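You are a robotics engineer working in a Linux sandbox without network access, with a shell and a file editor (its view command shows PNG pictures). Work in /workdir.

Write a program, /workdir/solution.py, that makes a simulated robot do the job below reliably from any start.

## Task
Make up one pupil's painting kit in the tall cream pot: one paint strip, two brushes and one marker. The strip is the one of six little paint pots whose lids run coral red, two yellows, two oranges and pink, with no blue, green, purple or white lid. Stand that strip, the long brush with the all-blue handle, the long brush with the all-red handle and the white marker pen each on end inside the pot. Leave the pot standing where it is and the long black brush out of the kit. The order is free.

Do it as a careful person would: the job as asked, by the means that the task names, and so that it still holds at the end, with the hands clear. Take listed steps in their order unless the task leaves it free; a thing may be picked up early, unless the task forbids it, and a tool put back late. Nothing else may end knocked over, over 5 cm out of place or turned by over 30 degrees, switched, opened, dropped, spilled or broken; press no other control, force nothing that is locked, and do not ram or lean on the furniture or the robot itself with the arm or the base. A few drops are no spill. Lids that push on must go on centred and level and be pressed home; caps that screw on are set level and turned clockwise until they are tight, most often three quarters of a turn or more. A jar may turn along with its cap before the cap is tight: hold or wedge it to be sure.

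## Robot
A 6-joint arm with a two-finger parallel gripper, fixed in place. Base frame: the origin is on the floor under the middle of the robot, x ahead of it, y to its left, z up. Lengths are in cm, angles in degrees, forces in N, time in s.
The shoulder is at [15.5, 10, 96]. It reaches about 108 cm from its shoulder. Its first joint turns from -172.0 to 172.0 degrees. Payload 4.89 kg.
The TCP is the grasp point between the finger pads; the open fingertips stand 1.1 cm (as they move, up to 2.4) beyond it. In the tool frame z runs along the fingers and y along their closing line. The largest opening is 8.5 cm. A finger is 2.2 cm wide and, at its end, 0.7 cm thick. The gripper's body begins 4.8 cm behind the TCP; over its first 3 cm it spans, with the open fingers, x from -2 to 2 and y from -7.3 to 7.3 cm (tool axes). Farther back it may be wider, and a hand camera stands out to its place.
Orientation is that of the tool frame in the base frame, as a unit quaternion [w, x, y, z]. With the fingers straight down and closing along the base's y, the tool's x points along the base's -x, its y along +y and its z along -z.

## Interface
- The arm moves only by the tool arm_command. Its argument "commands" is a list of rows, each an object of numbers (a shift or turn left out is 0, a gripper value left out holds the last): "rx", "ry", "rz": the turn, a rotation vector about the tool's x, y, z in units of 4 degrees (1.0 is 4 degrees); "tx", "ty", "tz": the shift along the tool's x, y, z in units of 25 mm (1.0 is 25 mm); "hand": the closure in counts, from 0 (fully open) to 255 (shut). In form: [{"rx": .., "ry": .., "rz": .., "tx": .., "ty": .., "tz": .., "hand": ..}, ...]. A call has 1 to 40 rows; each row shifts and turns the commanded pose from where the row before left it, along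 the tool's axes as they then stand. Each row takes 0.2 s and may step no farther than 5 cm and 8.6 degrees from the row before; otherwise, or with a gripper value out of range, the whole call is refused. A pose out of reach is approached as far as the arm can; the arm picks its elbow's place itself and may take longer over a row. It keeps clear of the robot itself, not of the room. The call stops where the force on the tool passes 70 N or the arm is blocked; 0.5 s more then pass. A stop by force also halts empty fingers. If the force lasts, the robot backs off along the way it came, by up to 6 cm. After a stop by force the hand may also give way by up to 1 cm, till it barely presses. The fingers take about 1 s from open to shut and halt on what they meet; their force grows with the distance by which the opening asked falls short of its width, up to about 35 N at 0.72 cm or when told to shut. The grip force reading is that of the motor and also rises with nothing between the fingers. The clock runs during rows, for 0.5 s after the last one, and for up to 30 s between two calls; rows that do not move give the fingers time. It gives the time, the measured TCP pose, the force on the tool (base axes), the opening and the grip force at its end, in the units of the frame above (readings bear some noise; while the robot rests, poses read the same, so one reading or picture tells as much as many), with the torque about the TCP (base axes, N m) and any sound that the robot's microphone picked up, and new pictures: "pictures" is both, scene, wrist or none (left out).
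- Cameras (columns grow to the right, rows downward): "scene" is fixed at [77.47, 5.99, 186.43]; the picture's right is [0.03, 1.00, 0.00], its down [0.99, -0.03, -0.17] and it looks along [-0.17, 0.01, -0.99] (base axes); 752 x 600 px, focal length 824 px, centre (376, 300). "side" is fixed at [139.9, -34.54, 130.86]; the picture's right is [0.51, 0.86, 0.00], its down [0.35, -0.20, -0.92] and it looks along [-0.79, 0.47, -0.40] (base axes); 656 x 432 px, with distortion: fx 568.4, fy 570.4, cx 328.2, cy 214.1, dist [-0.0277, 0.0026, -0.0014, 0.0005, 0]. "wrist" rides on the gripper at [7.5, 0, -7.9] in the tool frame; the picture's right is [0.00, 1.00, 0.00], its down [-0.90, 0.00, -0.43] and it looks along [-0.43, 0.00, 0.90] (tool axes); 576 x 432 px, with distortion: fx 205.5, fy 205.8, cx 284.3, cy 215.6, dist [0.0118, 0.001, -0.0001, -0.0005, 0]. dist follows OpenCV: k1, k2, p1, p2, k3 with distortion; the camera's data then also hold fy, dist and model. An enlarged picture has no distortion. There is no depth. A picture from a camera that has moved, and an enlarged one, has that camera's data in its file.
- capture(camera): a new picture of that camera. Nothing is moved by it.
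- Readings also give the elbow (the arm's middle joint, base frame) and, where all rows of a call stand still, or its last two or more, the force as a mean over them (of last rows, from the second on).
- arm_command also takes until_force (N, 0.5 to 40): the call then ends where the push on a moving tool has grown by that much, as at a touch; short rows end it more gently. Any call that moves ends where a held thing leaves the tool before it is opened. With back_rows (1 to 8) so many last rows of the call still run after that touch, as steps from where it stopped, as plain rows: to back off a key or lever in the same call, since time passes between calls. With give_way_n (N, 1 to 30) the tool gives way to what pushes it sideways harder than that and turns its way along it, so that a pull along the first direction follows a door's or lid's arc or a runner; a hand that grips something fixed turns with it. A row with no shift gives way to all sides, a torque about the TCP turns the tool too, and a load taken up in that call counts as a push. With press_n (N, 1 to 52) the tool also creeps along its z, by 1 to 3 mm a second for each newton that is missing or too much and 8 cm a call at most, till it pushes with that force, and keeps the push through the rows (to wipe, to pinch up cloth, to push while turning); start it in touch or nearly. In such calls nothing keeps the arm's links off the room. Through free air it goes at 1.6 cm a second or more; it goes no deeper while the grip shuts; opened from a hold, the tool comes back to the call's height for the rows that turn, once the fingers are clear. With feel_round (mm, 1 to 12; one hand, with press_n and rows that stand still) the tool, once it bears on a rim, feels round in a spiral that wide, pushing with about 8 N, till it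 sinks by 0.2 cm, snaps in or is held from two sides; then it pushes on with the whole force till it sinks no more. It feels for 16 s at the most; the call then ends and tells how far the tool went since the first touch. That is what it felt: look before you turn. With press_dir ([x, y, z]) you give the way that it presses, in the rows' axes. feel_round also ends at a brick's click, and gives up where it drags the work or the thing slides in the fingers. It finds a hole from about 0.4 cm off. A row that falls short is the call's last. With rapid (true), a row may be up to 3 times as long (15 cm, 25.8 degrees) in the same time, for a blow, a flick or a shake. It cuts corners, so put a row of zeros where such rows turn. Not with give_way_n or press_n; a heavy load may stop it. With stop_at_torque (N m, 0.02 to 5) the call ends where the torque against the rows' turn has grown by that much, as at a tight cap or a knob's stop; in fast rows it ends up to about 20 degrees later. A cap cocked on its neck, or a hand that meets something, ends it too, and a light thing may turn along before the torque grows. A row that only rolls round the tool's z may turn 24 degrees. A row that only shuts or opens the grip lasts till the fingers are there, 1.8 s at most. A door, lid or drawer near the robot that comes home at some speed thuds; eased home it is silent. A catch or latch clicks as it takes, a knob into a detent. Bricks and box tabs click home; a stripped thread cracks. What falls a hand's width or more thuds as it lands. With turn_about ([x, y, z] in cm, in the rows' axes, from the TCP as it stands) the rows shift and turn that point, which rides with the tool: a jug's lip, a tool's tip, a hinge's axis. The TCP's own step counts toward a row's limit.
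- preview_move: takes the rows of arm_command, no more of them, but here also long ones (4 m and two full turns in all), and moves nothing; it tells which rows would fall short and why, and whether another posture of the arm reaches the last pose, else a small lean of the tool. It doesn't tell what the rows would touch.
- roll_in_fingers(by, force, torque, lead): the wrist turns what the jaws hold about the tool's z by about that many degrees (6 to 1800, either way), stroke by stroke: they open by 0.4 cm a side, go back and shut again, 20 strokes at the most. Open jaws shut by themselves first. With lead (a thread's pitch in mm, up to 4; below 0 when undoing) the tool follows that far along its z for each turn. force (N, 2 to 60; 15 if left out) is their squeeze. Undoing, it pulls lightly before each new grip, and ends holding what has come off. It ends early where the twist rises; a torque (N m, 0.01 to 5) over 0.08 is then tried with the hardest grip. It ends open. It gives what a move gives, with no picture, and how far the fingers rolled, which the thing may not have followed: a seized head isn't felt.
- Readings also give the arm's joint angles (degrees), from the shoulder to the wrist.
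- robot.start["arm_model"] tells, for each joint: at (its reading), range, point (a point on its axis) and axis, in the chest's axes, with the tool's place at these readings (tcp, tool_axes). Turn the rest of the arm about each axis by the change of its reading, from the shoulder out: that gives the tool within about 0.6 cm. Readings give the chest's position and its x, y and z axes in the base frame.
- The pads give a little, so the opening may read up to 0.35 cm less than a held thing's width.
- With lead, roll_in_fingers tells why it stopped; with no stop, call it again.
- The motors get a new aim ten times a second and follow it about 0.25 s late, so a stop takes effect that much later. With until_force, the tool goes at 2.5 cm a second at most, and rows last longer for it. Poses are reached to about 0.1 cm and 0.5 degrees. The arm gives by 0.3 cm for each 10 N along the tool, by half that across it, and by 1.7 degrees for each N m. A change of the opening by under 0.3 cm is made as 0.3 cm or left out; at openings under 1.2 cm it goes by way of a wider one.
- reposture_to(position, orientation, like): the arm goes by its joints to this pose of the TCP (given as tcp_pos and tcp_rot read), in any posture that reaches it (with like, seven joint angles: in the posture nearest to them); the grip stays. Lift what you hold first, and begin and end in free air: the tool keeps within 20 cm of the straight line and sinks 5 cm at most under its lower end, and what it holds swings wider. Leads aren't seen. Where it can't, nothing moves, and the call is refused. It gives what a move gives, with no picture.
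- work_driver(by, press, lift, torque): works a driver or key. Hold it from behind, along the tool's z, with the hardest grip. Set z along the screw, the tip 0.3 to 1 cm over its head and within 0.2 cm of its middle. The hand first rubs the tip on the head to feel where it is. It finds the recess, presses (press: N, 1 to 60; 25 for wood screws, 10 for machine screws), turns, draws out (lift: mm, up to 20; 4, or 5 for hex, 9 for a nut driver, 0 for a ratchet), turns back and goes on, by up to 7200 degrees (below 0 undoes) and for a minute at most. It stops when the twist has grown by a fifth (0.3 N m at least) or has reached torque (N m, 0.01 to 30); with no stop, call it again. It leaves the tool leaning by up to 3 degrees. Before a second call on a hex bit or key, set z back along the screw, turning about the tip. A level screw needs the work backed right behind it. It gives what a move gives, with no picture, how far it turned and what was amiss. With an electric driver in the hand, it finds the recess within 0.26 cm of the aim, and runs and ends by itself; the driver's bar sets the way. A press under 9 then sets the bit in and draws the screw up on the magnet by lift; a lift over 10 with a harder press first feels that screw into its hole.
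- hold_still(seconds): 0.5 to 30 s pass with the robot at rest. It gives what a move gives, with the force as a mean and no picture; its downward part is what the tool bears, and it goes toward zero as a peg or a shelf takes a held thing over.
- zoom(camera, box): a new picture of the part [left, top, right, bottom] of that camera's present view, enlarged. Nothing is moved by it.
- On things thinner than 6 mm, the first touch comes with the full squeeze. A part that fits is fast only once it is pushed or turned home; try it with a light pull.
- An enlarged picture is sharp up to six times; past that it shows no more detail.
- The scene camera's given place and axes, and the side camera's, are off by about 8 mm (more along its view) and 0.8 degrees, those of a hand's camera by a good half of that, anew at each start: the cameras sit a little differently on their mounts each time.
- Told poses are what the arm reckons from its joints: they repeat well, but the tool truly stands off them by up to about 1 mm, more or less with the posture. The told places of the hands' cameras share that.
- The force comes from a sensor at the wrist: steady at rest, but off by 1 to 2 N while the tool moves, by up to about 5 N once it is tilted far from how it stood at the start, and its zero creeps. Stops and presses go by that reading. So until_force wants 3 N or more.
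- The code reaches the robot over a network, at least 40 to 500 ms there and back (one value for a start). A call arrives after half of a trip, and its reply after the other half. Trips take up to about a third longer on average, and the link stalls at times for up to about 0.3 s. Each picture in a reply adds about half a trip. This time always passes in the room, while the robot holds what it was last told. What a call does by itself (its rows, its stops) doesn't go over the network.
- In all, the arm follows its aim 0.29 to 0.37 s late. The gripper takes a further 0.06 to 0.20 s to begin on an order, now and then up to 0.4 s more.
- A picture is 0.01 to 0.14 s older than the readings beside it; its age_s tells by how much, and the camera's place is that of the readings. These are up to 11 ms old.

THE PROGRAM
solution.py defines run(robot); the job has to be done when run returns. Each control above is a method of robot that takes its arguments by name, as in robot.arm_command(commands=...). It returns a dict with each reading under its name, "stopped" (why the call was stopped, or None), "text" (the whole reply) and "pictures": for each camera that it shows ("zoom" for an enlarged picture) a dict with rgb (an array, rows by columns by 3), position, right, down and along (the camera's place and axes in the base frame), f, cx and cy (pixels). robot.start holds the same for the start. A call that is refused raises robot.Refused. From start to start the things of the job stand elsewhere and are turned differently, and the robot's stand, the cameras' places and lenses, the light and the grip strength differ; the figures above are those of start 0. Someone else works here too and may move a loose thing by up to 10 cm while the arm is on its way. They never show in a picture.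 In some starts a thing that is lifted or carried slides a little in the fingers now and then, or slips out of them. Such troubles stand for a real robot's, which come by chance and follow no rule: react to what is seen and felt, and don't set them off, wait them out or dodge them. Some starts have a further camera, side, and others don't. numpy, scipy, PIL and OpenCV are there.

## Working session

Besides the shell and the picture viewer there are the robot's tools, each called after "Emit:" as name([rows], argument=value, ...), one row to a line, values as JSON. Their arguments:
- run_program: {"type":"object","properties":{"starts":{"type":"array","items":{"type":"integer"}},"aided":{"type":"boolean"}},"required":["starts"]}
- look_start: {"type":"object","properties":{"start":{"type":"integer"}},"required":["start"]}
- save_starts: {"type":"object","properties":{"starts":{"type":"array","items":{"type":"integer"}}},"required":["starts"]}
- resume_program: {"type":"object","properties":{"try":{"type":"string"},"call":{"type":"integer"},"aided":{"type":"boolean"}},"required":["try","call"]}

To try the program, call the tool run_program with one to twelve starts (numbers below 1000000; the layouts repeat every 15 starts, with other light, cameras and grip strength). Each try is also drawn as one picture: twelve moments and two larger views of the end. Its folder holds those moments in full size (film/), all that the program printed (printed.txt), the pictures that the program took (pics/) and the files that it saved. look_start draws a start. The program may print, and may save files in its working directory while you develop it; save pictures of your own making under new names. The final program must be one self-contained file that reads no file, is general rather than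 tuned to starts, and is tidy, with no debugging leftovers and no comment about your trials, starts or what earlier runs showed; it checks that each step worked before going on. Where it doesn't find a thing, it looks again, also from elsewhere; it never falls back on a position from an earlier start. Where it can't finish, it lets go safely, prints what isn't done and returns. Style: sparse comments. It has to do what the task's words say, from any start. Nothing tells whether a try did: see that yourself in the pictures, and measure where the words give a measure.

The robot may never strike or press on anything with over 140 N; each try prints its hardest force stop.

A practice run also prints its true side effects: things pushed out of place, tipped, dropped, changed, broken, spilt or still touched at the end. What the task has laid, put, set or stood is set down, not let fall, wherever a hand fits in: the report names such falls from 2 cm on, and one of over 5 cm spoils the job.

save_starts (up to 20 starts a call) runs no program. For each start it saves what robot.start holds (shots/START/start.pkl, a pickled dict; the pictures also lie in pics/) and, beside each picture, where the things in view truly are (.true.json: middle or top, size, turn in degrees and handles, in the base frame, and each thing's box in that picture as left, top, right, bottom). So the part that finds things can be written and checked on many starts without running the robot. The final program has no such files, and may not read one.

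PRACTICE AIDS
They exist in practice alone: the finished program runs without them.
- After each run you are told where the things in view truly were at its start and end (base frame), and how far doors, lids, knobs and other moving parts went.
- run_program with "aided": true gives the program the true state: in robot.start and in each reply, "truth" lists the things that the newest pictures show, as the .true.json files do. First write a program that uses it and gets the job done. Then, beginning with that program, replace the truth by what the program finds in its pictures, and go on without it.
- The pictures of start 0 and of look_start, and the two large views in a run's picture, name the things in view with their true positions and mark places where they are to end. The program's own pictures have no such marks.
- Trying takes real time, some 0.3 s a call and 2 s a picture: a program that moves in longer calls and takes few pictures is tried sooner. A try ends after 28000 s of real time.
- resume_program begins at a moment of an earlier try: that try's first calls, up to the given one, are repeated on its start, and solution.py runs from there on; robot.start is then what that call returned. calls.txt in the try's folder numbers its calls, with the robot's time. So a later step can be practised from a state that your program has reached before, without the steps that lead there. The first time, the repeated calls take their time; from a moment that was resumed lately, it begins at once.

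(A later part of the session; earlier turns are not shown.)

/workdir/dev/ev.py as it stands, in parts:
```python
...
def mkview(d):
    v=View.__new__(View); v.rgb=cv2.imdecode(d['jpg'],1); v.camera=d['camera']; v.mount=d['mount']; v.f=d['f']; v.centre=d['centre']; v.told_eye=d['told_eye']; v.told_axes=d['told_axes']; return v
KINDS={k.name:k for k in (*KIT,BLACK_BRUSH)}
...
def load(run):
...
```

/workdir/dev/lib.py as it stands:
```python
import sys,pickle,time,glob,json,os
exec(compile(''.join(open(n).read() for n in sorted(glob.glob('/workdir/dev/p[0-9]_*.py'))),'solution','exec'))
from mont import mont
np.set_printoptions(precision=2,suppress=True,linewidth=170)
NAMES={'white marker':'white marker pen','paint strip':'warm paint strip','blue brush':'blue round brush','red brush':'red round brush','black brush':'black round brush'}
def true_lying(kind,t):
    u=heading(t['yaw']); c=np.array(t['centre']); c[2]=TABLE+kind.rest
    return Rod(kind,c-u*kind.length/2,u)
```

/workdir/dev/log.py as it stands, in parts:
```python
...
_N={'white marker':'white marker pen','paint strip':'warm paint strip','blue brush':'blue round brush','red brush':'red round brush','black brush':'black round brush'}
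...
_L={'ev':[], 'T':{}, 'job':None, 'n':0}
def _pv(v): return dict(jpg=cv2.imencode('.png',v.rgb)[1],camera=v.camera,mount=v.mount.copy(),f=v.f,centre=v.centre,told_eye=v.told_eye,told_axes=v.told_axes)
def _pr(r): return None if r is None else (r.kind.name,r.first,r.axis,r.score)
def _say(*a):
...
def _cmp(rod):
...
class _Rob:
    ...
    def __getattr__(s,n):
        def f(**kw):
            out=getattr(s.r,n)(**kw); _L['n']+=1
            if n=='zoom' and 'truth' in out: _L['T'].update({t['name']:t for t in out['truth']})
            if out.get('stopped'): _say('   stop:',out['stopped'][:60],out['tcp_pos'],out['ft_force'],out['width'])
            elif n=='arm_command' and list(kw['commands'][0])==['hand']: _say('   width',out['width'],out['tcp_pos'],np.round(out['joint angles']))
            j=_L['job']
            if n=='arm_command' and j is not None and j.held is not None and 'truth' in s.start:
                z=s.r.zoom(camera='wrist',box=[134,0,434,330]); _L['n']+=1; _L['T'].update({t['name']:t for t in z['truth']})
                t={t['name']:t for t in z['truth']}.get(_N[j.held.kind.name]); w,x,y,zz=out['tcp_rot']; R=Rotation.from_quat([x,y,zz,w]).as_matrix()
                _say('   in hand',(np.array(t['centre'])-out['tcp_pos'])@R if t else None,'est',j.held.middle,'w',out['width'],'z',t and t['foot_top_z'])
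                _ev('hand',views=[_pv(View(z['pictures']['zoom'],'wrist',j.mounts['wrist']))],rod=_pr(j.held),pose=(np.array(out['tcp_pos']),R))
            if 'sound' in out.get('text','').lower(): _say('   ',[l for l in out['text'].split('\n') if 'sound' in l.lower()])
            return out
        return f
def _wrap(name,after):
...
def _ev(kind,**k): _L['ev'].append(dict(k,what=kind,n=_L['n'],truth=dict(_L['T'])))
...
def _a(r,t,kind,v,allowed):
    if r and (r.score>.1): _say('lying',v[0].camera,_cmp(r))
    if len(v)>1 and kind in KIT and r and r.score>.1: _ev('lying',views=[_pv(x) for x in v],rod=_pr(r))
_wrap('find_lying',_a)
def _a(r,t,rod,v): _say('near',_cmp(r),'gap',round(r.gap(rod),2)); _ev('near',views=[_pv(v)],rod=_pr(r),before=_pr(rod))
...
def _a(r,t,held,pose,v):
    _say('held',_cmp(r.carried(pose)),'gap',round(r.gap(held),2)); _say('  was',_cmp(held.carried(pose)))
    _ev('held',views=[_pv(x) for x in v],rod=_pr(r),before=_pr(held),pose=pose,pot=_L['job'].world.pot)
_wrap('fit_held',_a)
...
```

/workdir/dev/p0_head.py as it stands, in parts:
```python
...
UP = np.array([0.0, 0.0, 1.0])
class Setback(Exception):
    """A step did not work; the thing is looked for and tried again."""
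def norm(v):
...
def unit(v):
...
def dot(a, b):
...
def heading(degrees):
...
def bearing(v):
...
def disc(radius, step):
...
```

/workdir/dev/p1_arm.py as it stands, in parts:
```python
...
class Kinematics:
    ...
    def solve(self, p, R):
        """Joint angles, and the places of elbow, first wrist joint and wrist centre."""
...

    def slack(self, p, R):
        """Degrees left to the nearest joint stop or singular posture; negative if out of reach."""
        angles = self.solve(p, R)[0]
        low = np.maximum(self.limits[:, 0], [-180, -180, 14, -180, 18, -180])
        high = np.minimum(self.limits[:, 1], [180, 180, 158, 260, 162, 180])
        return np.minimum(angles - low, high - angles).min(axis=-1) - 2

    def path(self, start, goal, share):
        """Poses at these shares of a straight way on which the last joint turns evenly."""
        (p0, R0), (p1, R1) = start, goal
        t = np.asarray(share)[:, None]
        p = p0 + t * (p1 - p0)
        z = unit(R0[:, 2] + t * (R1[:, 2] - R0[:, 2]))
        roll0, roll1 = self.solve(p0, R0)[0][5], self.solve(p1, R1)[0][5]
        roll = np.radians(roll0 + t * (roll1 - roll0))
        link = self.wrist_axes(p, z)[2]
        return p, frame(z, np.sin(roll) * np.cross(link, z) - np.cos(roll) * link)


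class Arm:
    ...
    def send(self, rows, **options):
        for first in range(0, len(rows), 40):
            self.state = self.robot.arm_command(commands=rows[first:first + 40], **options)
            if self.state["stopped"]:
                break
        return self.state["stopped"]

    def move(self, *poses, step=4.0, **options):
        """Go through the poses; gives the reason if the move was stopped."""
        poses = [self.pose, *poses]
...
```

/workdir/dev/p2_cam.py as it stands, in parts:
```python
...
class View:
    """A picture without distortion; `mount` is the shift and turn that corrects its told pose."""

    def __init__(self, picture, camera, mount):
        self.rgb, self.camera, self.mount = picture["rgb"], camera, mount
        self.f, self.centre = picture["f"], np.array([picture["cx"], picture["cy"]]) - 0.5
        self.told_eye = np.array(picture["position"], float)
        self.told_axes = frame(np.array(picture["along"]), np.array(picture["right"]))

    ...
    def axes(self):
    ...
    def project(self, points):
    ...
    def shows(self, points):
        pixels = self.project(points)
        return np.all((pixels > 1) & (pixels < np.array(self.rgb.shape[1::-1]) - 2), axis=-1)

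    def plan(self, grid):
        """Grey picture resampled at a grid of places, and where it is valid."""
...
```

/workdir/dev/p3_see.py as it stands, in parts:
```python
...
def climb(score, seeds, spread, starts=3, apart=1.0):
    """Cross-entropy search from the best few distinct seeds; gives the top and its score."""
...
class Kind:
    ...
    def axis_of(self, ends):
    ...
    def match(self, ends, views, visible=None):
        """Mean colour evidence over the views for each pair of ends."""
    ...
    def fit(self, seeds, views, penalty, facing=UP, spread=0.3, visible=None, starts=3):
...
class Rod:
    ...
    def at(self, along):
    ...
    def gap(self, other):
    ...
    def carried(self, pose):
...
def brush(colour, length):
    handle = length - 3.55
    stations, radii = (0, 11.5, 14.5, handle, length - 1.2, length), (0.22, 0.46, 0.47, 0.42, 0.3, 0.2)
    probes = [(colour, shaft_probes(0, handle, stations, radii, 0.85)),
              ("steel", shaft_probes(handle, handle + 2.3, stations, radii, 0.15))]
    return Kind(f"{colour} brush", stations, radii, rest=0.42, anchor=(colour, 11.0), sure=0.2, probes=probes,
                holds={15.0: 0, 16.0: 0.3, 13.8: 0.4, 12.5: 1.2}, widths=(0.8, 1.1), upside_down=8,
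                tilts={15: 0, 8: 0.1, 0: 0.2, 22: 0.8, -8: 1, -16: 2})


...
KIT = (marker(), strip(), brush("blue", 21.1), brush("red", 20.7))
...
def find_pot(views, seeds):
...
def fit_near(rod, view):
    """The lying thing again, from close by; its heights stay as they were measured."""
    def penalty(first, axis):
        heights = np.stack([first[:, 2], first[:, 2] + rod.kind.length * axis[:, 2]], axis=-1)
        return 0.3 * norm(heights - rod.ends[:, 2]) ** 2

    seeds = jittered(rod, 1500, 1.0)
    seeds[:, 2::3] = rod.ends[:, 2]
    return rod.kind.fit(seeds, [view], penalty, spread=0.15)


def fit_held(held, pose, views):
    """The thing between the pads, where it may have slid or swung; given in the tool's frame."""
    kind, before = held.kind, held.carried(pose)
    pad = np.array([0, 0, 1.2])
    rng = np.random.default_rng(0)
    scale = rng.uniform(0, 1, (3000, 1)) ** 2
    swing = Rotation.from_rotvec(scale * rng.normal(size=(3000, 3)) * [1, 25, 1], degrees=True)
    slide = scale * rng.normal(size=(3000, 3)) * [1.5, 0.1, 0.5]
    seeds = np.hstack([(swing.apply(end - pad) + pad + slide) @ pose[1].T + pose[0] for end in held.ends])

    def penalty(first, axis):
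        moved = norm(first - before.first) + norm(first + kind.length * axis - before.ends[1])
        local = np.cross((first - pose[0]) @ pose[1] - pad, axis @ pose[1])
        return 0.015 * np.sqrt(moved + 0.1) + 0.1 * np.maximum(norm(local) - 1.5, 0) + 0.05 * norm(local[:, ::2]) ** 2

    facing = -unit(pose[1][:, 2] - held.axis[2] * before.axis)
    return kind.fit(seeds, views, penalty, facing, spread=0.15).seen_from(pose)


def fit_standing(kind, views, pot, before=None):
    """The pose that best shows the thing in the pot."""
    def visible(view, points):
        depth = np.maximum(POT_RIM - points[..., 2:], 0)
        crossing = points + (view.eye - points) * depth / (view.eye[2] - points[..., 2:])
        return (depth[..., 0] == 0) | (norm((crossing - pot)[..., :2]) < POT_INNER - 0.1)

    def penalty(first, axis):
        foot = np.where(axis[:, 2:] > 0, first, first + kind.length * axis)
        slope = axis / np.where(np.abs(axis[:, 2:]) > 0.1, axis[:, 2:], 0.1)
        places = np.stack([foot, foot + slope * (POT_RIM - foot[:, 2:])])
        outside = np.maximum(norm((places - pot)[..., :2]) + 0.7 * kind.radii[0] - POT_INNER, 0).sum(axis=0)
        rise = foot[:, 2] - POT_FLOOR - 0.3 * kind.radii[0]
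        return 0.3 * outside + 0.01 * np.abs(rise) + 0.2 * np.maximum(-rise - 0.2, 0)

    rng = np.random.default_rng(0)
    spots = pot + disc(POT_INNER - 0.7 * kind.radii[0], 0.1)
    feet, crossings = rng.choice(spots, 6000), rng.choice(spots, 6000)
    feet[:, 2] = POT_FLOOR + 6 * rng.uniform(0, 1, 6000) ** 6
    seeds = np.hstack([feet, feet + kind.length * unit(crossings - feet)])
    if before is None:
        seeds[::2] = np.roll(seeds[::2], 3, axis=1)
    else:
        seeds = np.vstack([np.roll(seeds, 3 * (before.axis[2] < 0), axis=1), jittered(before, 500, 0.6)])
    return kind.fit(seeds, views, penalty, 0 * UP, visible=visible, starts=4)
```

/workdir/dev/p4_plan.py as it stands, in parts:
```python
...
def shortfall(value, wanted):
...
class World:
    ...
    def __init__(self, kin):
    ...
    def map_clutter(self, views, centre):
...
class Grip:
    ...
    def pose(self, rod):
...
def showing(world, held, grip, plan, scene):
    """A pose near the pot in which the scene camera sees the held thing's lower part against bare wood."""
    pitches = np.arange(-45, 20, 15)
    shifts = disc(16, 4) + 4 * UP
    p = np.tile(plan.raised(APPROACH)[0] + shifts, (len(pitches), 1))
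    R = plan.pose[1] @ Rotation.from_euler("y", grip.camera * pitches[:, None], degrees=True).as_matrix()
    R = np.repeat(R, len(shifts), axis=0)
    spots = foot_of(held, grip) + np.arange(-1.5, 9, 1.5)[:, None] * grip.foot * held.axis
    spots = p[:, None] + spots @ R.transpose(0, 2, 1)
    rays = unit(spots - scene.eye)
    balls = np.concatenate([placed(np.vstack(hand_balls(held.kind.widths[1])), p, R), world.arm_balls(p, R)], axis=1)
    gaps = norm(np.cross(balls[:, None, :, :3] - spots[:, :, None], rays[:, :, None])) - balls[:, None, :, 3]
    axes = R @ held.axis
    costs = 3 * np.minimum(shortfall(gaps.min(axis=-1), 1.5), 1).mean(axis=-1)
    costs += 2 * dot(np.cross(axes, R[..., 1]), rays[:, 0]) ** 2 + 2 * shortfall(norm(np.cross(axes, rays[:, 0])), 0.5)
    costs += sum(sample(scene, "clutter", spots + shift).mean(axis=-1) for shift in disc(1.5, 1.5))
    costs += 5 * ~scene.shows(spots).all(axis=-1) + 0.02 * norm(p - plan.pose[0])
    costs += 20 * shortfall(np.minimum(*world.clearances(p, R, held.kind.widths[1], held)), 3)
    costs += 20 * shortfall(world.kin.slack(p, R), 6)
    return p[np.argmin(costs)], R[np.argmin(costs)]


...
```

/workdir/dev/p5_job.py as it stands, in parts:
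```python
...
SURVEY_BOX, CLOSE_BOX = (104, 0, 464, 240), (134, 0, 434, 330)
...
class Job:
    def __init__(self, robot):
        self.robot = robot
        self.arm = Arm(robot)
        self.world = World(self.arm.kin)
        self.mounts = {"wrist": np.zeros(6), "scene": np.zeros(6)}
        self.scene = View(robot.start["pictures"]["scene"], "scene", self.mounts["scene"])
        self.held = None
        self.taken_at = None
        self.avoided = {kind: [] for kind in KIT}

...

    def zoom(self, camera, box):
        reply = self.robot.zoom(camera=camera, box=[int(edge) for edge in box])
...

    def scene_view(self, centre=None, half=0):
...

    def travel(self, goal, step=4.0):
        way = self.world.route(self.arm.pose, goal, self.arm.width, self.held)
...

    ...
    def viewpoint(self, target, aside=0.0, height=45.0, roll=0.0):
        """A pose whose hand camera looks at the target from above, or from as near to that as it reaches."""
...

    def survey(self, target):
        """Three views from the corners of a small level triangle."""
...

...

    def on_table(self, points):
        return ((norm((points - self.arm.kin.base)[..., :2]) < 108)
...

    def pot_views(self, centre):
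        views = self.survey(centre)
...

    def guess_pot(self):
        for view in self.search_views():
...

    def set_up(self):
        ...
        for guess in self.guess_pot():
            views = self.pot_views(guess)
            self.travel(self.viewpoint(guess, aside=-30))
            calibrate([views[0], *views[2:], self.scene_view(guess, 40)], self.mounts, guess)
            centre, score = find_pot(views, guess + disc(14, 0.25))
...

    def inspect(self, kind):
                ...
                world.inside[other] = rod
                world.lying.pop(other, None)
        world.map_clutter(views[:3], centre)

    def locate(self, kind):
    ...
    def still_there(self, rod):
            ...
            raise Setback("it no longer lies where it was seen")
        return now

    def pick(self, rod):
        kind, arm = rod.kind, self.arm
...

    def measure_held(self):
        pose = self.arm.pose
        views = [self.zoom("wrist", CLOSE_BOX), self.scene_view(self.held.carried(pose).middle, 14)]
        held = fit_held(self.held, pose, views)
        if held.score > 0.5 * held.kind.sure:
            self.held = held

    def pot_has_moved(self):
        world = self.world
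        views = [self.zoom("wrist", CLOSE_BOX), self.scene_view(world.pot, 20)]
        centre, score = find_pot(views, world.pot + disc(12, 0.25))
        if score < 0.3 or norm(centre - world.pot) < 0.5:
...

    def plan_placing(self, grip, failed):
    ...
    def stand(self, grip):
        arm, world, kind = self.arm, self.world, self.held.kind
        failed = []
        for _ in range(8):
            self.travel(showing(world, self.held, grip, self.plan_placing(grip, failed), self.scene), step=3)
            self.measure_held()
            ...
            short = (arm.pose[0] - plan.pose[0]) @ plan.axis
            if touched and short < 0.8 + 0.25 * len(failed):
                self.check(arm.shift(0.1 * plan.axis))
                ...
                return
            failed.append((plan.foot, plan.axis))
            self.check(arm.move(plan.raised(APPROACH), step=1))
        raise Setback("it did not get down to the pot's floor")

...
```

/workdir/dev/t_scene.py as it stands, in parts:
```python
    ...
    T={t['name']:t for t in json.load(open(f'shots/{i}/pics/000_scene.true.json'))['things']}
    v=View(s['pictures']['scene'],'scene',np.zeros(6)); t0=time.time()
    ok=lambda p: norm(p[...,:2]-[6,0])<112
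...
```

View /workdir/v/a.png

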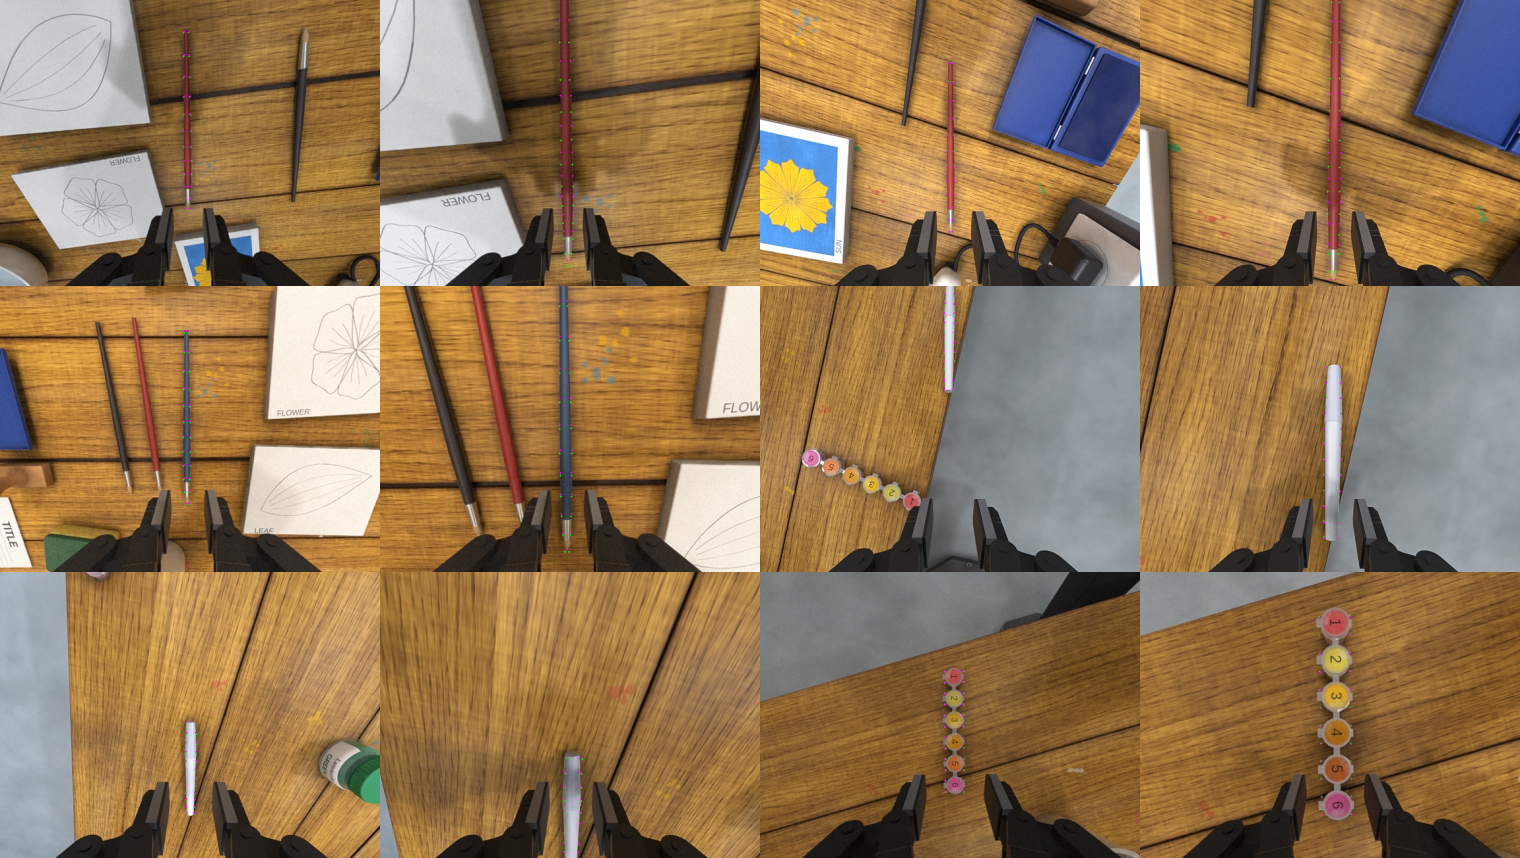

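```bash
cd /workdir; python3 - <<'E'
P='dev/p3_see.py'
s=open(P).read()
a=s.index('def fit_held('); b=s.index('def fit_standing')
s=s[:a]+'''def fit_held(held, pose, view):
    """The thing between the pads, in the tool's frame, where it may have slid along or swung."""
    pad = held.at(-held.first @ held.axis)

    def ends_for(values):
        swing = Rotation.from_euler("y", values[:, 1:2] / 12)
        return np.hstack([pad + swing.apply(end - pad + values[:, :1] * held.axis) for end in held.ends])

    def score(values):
        ends = pose[0] + ends_for(values).reshape(-1, 2, 3) @ pose[1].T + 0.2 * values[:, None, 2:] @ view.axes.T[:2]
        cost = 0.02 * np.sqrt(norm(values[:, :2]) + 0.1) + 0.01 * norm(values[:, 2:]) ** 2
        return held.kind.match(ends.reshape(-1, 6), [view]) - cost

    seeds = np.array([(slide, swing, 0, 0) for slide in np.arange(-4, 4.1, 0.4) for swing in np.arange(-10, 10.1, 0.4)])
    values, value = climb(score, seeds, [0.3, 0.3, 0.7, 0.7])
    return Rod(held.kind, *held.kind.axis_of(ends_for(values[None])[0]), value)


'''+s[b:]
s=s.replace('''    return rod.kind.fit(seeds, [view], penalty, spread=0.15)
''','''    return rod.kind.fit(seeds, [view], penalty, spread=0.15, starts=2)
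''')
open(P,'w').write(s)
E
cat > dev/t_held.py <<'E'
from ev import *
rng=np.random.default_rng(1)
for run in sys.argv[1:]:
    ev=load(run); prior={}; cnt={}
    for e in ev:
        if e['what']=='near': prior={}
        if e['what']=='held':
            k=e['rod'].kind; b=prior.setdefault(k.name,e['before']); cnt[k.name]=cnt.get(k.name,0)+1
            if cnt[k.name]>2: continue
            p,R=e['pose']; t=(np.array(e['truth'][NAMES[k.name]]['centre'])-p)@R; v=e['views'][-1]
            t0=time.time(); r=fit_held(b,e['pose'],v); t0=time.time()-t0
            out=f"{run[-3:]} {k.name[:5]} prior {(b.middle-t)[::2]} fit {(r.middle-t)[::2]} sc {r.score:.2f} ang {np.degrees(np.arccos(abs(unit(r.carried(e['pose']).middle-v.eye)@R@r.axis))):.0f} |"
            for sl,sw in((1.5,0),(0,10),(-1,-15)):
                pad=b.at(-b.first@b.axis); Q=Rotation.from_euler('y',sw,degrees=True)
                b2=Rod(k,pad+Q.apply(b.first-pad+sl*b.axis),Q.apply(b.axis)); r2=fit_held(b2,e['pose'],v); out+=f' {r2.gap(r):.1f}'
            print(out,f'{t0:.1f}s')
E
cd dev; python3 t_held.py 007_start{1,2,3,4,5,6}
```

```text
rt1 white prior [0.2  0.01] fit [ 0.18 -0.02] sc 0.59 ang 27 | 0.2 0.1 0.2 0.8s
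rt1 paint prior [ 0.27 -0.34] fit [0.26 0.21] sc 0.17 ang 33 | 0.1 0.1 0.1 0.5s
rt1 paint prior [ 0.1  -0.17] fit [-0.03  0.09] sc 0.10 ang 26 | 0.1 0.1 0.1 0.5s
rt1 blue  prior [-0.33 -0.04] fit [0.65 0.11] sc 0.34 ang 27 | 0.0 0.1 0.2 1.0s
rt1 red b prior [-0.37  0.1 ] fit [-0.37  0.11] sc 0.64 ang 28 | 0.0 0.2 0.3 1.0s
rt2 white prior [-0.22  0.13] fit [-6.24 -1.37] sc 0.83 ang 14 | 0.0 0.3 0.2 0.5s
rt2 white prior [-0.11  0.09] fit [0.16 0.05] sc 0.78 ang 32 | 0.1 0.1 0.1 0.5s
rt2 paint prior [ 0.04 -0.01] fit [ 0.04 -0.01] sc 0.21 ang 24 | 0.2 0.1 0.2 0.5s
rt2 blue  prior [-0.69 -0.36] fit [-1.59 -0.22] sc 0.32 ang 25 | 0.1 0.1 0.2 0.6s
rt2 blue  prior [-0.71 -0.17] fit [-1.19 -0.04] sc 0.23 ang 21 | 0.2 0.2 0.2 0.8s
rt2 red b prior [0.13 0.08] fit [-0.01  0.03] sc 0.76 ang 27 | 0.0 0.2 0.3 1.0s
rt2 red b prior [0.05 0.11] fit [0.04 0.11] sc 0.85 ang 28 | 0.1 0.3 0.4 1.0s
rt3 white prior [0.07 0.03] fit [ 0.11 -0.04] sc 0.73 ang 37 | 0.1 0.1 0.2 0.8s
rt3 paint prior [-0.15  0.3 ] fit [0.28 0.22] sc 0.19 ang 20 | 0.8 0.7 1.0 0.5s
rt3 paint prior [-0.16  0.55] fit [-0.32  0.36] sc 0.25 ang 33 | 0.7 0.4 0.2 0.5s
rt3 blue  prior [-0.57 -0.01] fit [0.41 0.03] sc 0.73 ang 27 | 0.1 0.1 0.3 1.0s
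rt3 red b prior [-1.2  0.2] fit [-0.1   0.23] sc 0.67 ang 78 | 0.0 0.2 0.2 0.8s
rt3 red b prior [-1.17  0.26] fit [0.07 0.31] sc 0.79 ang 66 | 0.0 0.1 0.1 0.9s
rt4 white prior [-0.04 -0.21] fit [ 0.04 -0.06] sc 0.58 ang 36 | 0.0 0.1 0.2 0.8s
rt4 paint prior [-0.03  0.07] fit [0.65 0.19] sc 0.15 ang 27 | 0.2 0.1 0.6 0.5s
rt4 blue  prior [-0.19 -0.2 ] fit [-0.64 -0.25] sc 0.45 ang 29 | 0.2 0.2 0.2 0.9s
rt4 red b prior [-1.36 -0.11] fit [0.49 0.2 ] sc 0.54 ang 25 | 0.0 0.7 0.2 0.7s
rt5 white prior [0.25 0.36] fit [ 0.57 -0.19] sc 0.73 ang 3 | 0.5 0.1 1.1 0.8s
rt5 white prior [0.21 0.29] fit [0.21 0.1 ] sc 0.71 ang 22 | 0.9 0.1 0.2 0.6s
rt5 paint prior [ 0.13 -0.17] fit [-0.32  0.03] sc 0.32 ang 31 | 0.1 0.1 0.2 0.5s
rt5 blue  prior [-0.43  0.07] fit [-0.09 -0.17] sc 0.76 ang 27 | 0.0 0.1 0.5 1.0s
rt5 blue  prior [-0.5   0.14] fit [-2.04  0.03] sc 0.68 ang 31 | 0.0 0.1 0.4 1.0s
rt5 red b prior [-0.57  0.2 ] fit [-0.4   0.09] sc 0.77 ang 27 | 0.0 0.1 0.3 0.7s
rt6 white prior [0.07 0.08] fit [-0.05  0.13] sc 0.72 ang 22 | 0.1 0.1 0.2 0.6s
rt6 paint prior [-0.02  0.02] fit [0.41 0.49] sc 0.28 ang 24 | 0.0 0.3 0.4 0.4s
rt6 blue  prior [-0.42 -0.19] fit [0.13 0.01] sc 0.81 ang 74 | 0.0 0.1 0.2 0.6s
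rt6 blue  prior [-0.34 -0.26] fit [-0.28 -0.34] sc 0.54 ang 18 | 0.1 0.2 0.5 0.6s
rt6 red b prior [-0.24 -0.13] fit [-0.58 -0.12] sc 0.65 ang 24 | 0.5 0.3 0.3 0.8s
rt6 red b prior [-0.24 -0.15] fit [-0.43 -0.05] sc 0.64 ang 25 | 0.6 0.1 0.3 0.7s
```

```bash
cd /workdir; cat > dev/ed.py <<'E'
import os
def sub(path,a,b):
    path='/workdir/dev/'+path; s=open(path).read(); assert s.count(a)==1,(path,a,s.count(a)); open(path,'w').write(s.replace(a,b))
def between(path,a,b,new):
    path='/workdir/dev/'+path; s=open(path).read(); i=s.index(a); j=s.index(b,i) if b else len(s); open(path,'w').write(s[:i]+new+s[j:])
H,A,C,S,P,J,L='p0_head.py','p1_arm.py','p2_cam.py','p3_see.py','p4_plan.py','p5_job.py','log.py'
E
cd dev; python3 - <<'E'
from ed import *
between(A,'    def slack(','    def path(','''    def slack(self, p, R):
        """Degrees left to a joint stop, a singular posture or the hand meeting the forearm; negative beyond."""
        angles = self.solve(p, R)[0]
        low = np.maximum(self.limits[:, 0], [-180, -180, 14, -180, 18, -180])
        high = np.minimum(self.limits[:, 1], [180, 180, 158, 260, 156, 180])
        folded = angles[..., 3] - 0.6 * (angles[..., 4] - 112)
        return np.minimum(np.minimum(angles - low, high - angles).min(axis=-1), folded) - 2

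''')
sub(A,'''            if self.state["stopped"]:
                break
        return self.state["stopped"]
''','''            if self.state["stopped"]:
                return self.state["stopped"]
            if any(key.startswith("out of reach") for key in self.state):
                raise Setback("the arm could not reach a pose")
        return None
''')
sub(S,'cost = 0.02 * np.sqrt(norm(values[:, :2]) + 0.1) + 0.01 * norm(values[:, 2:]) ** 2','cost = np.sqrt(np.abs(values[:, :2]) + 0.05) @ [0.06, 0.02] + 0.01 * norm(values[:, 2:]) ** 2')
sub(S,'tilts={15: 0, 8: 0.1, 0: 0.2, 22: 0.8, -8: 1, -16: 2}','tilts={8: 0, 2: 0, 14: 0.6, 21: 2, -6: 1, -14: 2}')
sub(P,'''    costs += 2 * dot(np.cross(axes, R[..., 1]), rays[:, 0]) ** 2 + 2 * shortfall(norm(np.cross(axes, rays[:, 0])), 0.5)
''','''    costs += 4 * shortfall(np.abs(dot(axes, rays[:, 0])), 0.65) + 4 * shortfall(norm(np.cross(axes, rays[:, 0])), 0.7)
    costs += np.abs(world.kin.solve(p, R)[0] - world.kin.solve(*plan.pose)[0]).sum(axis=-1) / 300
''')
sub(P,'pitches = np.arange(-45, 20, 15)','pitches = np.arange(-60, 50, 12)')
sub(P,'shifts = disc(16, 4) + 4 * UP','shifts = disc(18, 4.5) + 2 * UP')
sub(P,'grip.camera * pitches[:, None]','pitches[:, None]')
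sub(J,'''        self.scene = View(robot.start["pictures"]["scene"], "scene", self.mounts["scene"])
''','''        self.first_pose = self.arm.pose
        self.first_views = {camera: View(robot.start["pictures"][camera], mount) for camera, mount in self.mounts.items()}
''')
sub(C,'''    def __init__(self, picture, camera, mount):
        self.rgb, self.camera, self.mount = picture["rgb"], camera, mount''','''    def __init__(self, picture, mount):
        self.rgb, self.mount = picture["rgb"], mount''')
between(J,'    def zoom(','    def travel(','''    def zoom(self, camera, box=None):
        box = box or (0, 0, *self.first_views[camera].size)
        reply = self.robot.zoom(camera=camera, box=[int(edge) for edge in box])
        return View(reply["pictures"]["zoom"], self.mounts[camera])

    def zoom_on(self, camera, centre, radius):
        view = self.first_views[camera]
        if camera == "wrist":
            p, R = self.arm.pose
            centre = self.first_pose[0] + self.first_pose[1] @ R.T @ (centre - p)
        half = np.minimum(radius * view.f / ((centre - view.eye) @ view.axes[:, 2]), view.size / 2)
        middle = np.clip(view.project(centre), half, view.size - half)
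        return self.zoom(camera, (*(middle - half), *(middle + half)))

''')
sub(C,'''        self.told_eye =''','''        self.size = np.array(self.rgb.shape[1::-1])
        self.told_eye =''')
sub(C,'np.array(self.rgb.shape[1::-1]) - 2','self.size - 2')
between(J,'    def survey(','    def on_table','''    def survey(self, target, look=None):
        """Three views from the corners of a small level triangle."""
        p, R = self.viewpoint(target)
        out = bearing(p - self.arm.kin.base)
        views = []
        for shift in (0 * UP, 5.5 * heading(out + 150), 5.5 * heading(out - 150)):
            self.travel((p + shift, R))
            views.append(look() if look else self.zoom("wrist", SURVEY_BOX))
        return views

    def search_views(self):
        """Ever more ways of looking at the table: the scene camera with the arm out of its way, then the hand's."""
        yield self.zoom("scene")
        width, height = self.first_views["scene"].size
        for side in (55, -55):
            self.travel(self.viewpoint(self.arm.kin.base + 50 * heading(side)))
            yield self.zoom("scene")
            for left, top in product((0, 0.42 * width), (0, 0.42 * height)):
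                yield self.zoom("scene", (left, top, left + 0.58 * width, top + 0.58 * height))
        for reach, sides in ((50, range(-70, 71, 35)), (82, range(75, -76, -25))):
            for side in sides:
                self.travel(self.viewpoint(self.arm.kin.base + reach * heading(side)))
                yield self.zoom("wrist", SURVEY_BOX)

''')
between(J,'    def pot_views(','    def guess_pot','''    def pot_views(self, centre, look):
        views = self.survey(centre, look)
        for side in (1, -1):
            self.travel(self.viewpoint(centre, aside=13 * side, height=41, roll=-75 * side))
            views.append(look())
        return views

''')
sub(J,'''            views = self.pot_views(guess)
            self.travel(''','''            views = self.pot_views(guess, lambda: self.zoom("wrist", SURVEY_BOX))
            self.travel(''')
sub(J,'self.scene_view(guess, 40)','self.zoom_on("scene", guess, 40)')
sub(J,'''            views = self.pot_views(guess)
            centre, score = find_pot(views, guess + disc(14, 0.25))
            if score > 0.4:''','''            views = self.pot_views(guess, lambda: self.zoom_on("wrist", guess + 2 * UP, 12))
            centre, score = find_pot(views, guess + disc(4, 0.25))
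            if score > 0.4:''')
sub(J,'''                world.lying.pop(other, None)
        world.map_clutter(views[:3], centre)
''','''                world.lying.pop(other, None)
''')
sub(J,'''        return now

''','''        now.first = now.first + dot(rod.middle - now.middle, now.axis) * now.axis
        return now

''')
between(J,'    def measure_held(','        centre, score = find_pot(views, world.pot','''    def measure_held(self):
        pose = self.arm.pose
        held = fit_held(self.held, pose, self.zoom_on("scene", self.held.carried(pose).middle, 14))
        if held.score > 0.4 * held.kind.sure:
            self.held = held

    def pot_has_moved(self):
        world = self.world
        views = [self.zoom("wrist", CLOSE_BOX), self.zoom_on("scene", world.pot, 20)]
''')
sub(J,'self.plan_placing(grip, failed), self.scene), step=3)','self.plan_placing(grip, failed), self.first_views["scene"]), step=3)')
sub(J,'''        failed = []
        for _ in range(8):''','''        failed, stops = [], []
        for _ in range(8):''')
sub(J,'if touched and short < 0.8 + 0.25 * len(failed):','if touched and (short < 0.9 or short < 3 and any(abs(short - stop) < 0.3 for stop in stops)):')
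sub(J,'''            failed.append((plan.foot, plan.axis))
''','''            failed.append((plan.foot, plan.axis))
            stops.append(short)
''')
# logger
sub(L,'camera=v.camera,','')
sub(L,"_say('lying',v[0].camera,_cmp(r))","_say('lying',len(v),_cmp(r))")
sub(L,"_ev('held',views=[_pv(x) for x in v]","_ev('held',views=[_pv(v)]")
between(L,"            if n=='arm_command' and j is not None","            if 'sound' in",'''            if n=='arm_command' and j is not None and j.held is not None and 'truth' in s.start and len(kw['commands'])>3 and not out.get('stopped'):
                z=s.r.zoom(camera='wrist',box=[234,100,334,300]); _L['n']+=1; _L['T'].update({t['name']:t for t in z['truth']})
                t={t['name']:t for t in z['truth']}.get(_N[j.held.kind.name]); w,x,y,zz=out['tcp_rot']; R=Rotation.from_quat([x,y,zz,w]).as_matrix()
                _say('   in hand',(np.array(t['centre'])-out['tcp_pos'])@R if t else None,'est',j.held.middle,'w',out['width'],'z',t and t['foot_top_z'],np.round(out['joint angles']))
''')
sub(L,"            if 'sound' in out.get('text','').lower(): _say('   ',[l for l in out['text'].split('\\n') if 'sound' in l.lower()])\n","""            for k in out:
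                if 'sound' in k or 'out of' in k or 'heard' in k: _say('   !',k,out[k])
""")
sub(L,"    if len(v)>1 and kind in KIT and r and r.score>.1: _ev('lying',views=[_pv(x) for x in v],rod=_pr(r))\n","")
sub('ev.py',"v.camera=d['camera']; ","v.size=np.array(v.rgb.shape[1::-1]); ")
E
sed -i "s/,'scene',/,/; s/,\"scene\",/,/" t_scene.py; cd ..; sh dev/build.sh log; grep -n "self.scene\b\|scene_view" solution.py
```

```text
1270 solution.py
```

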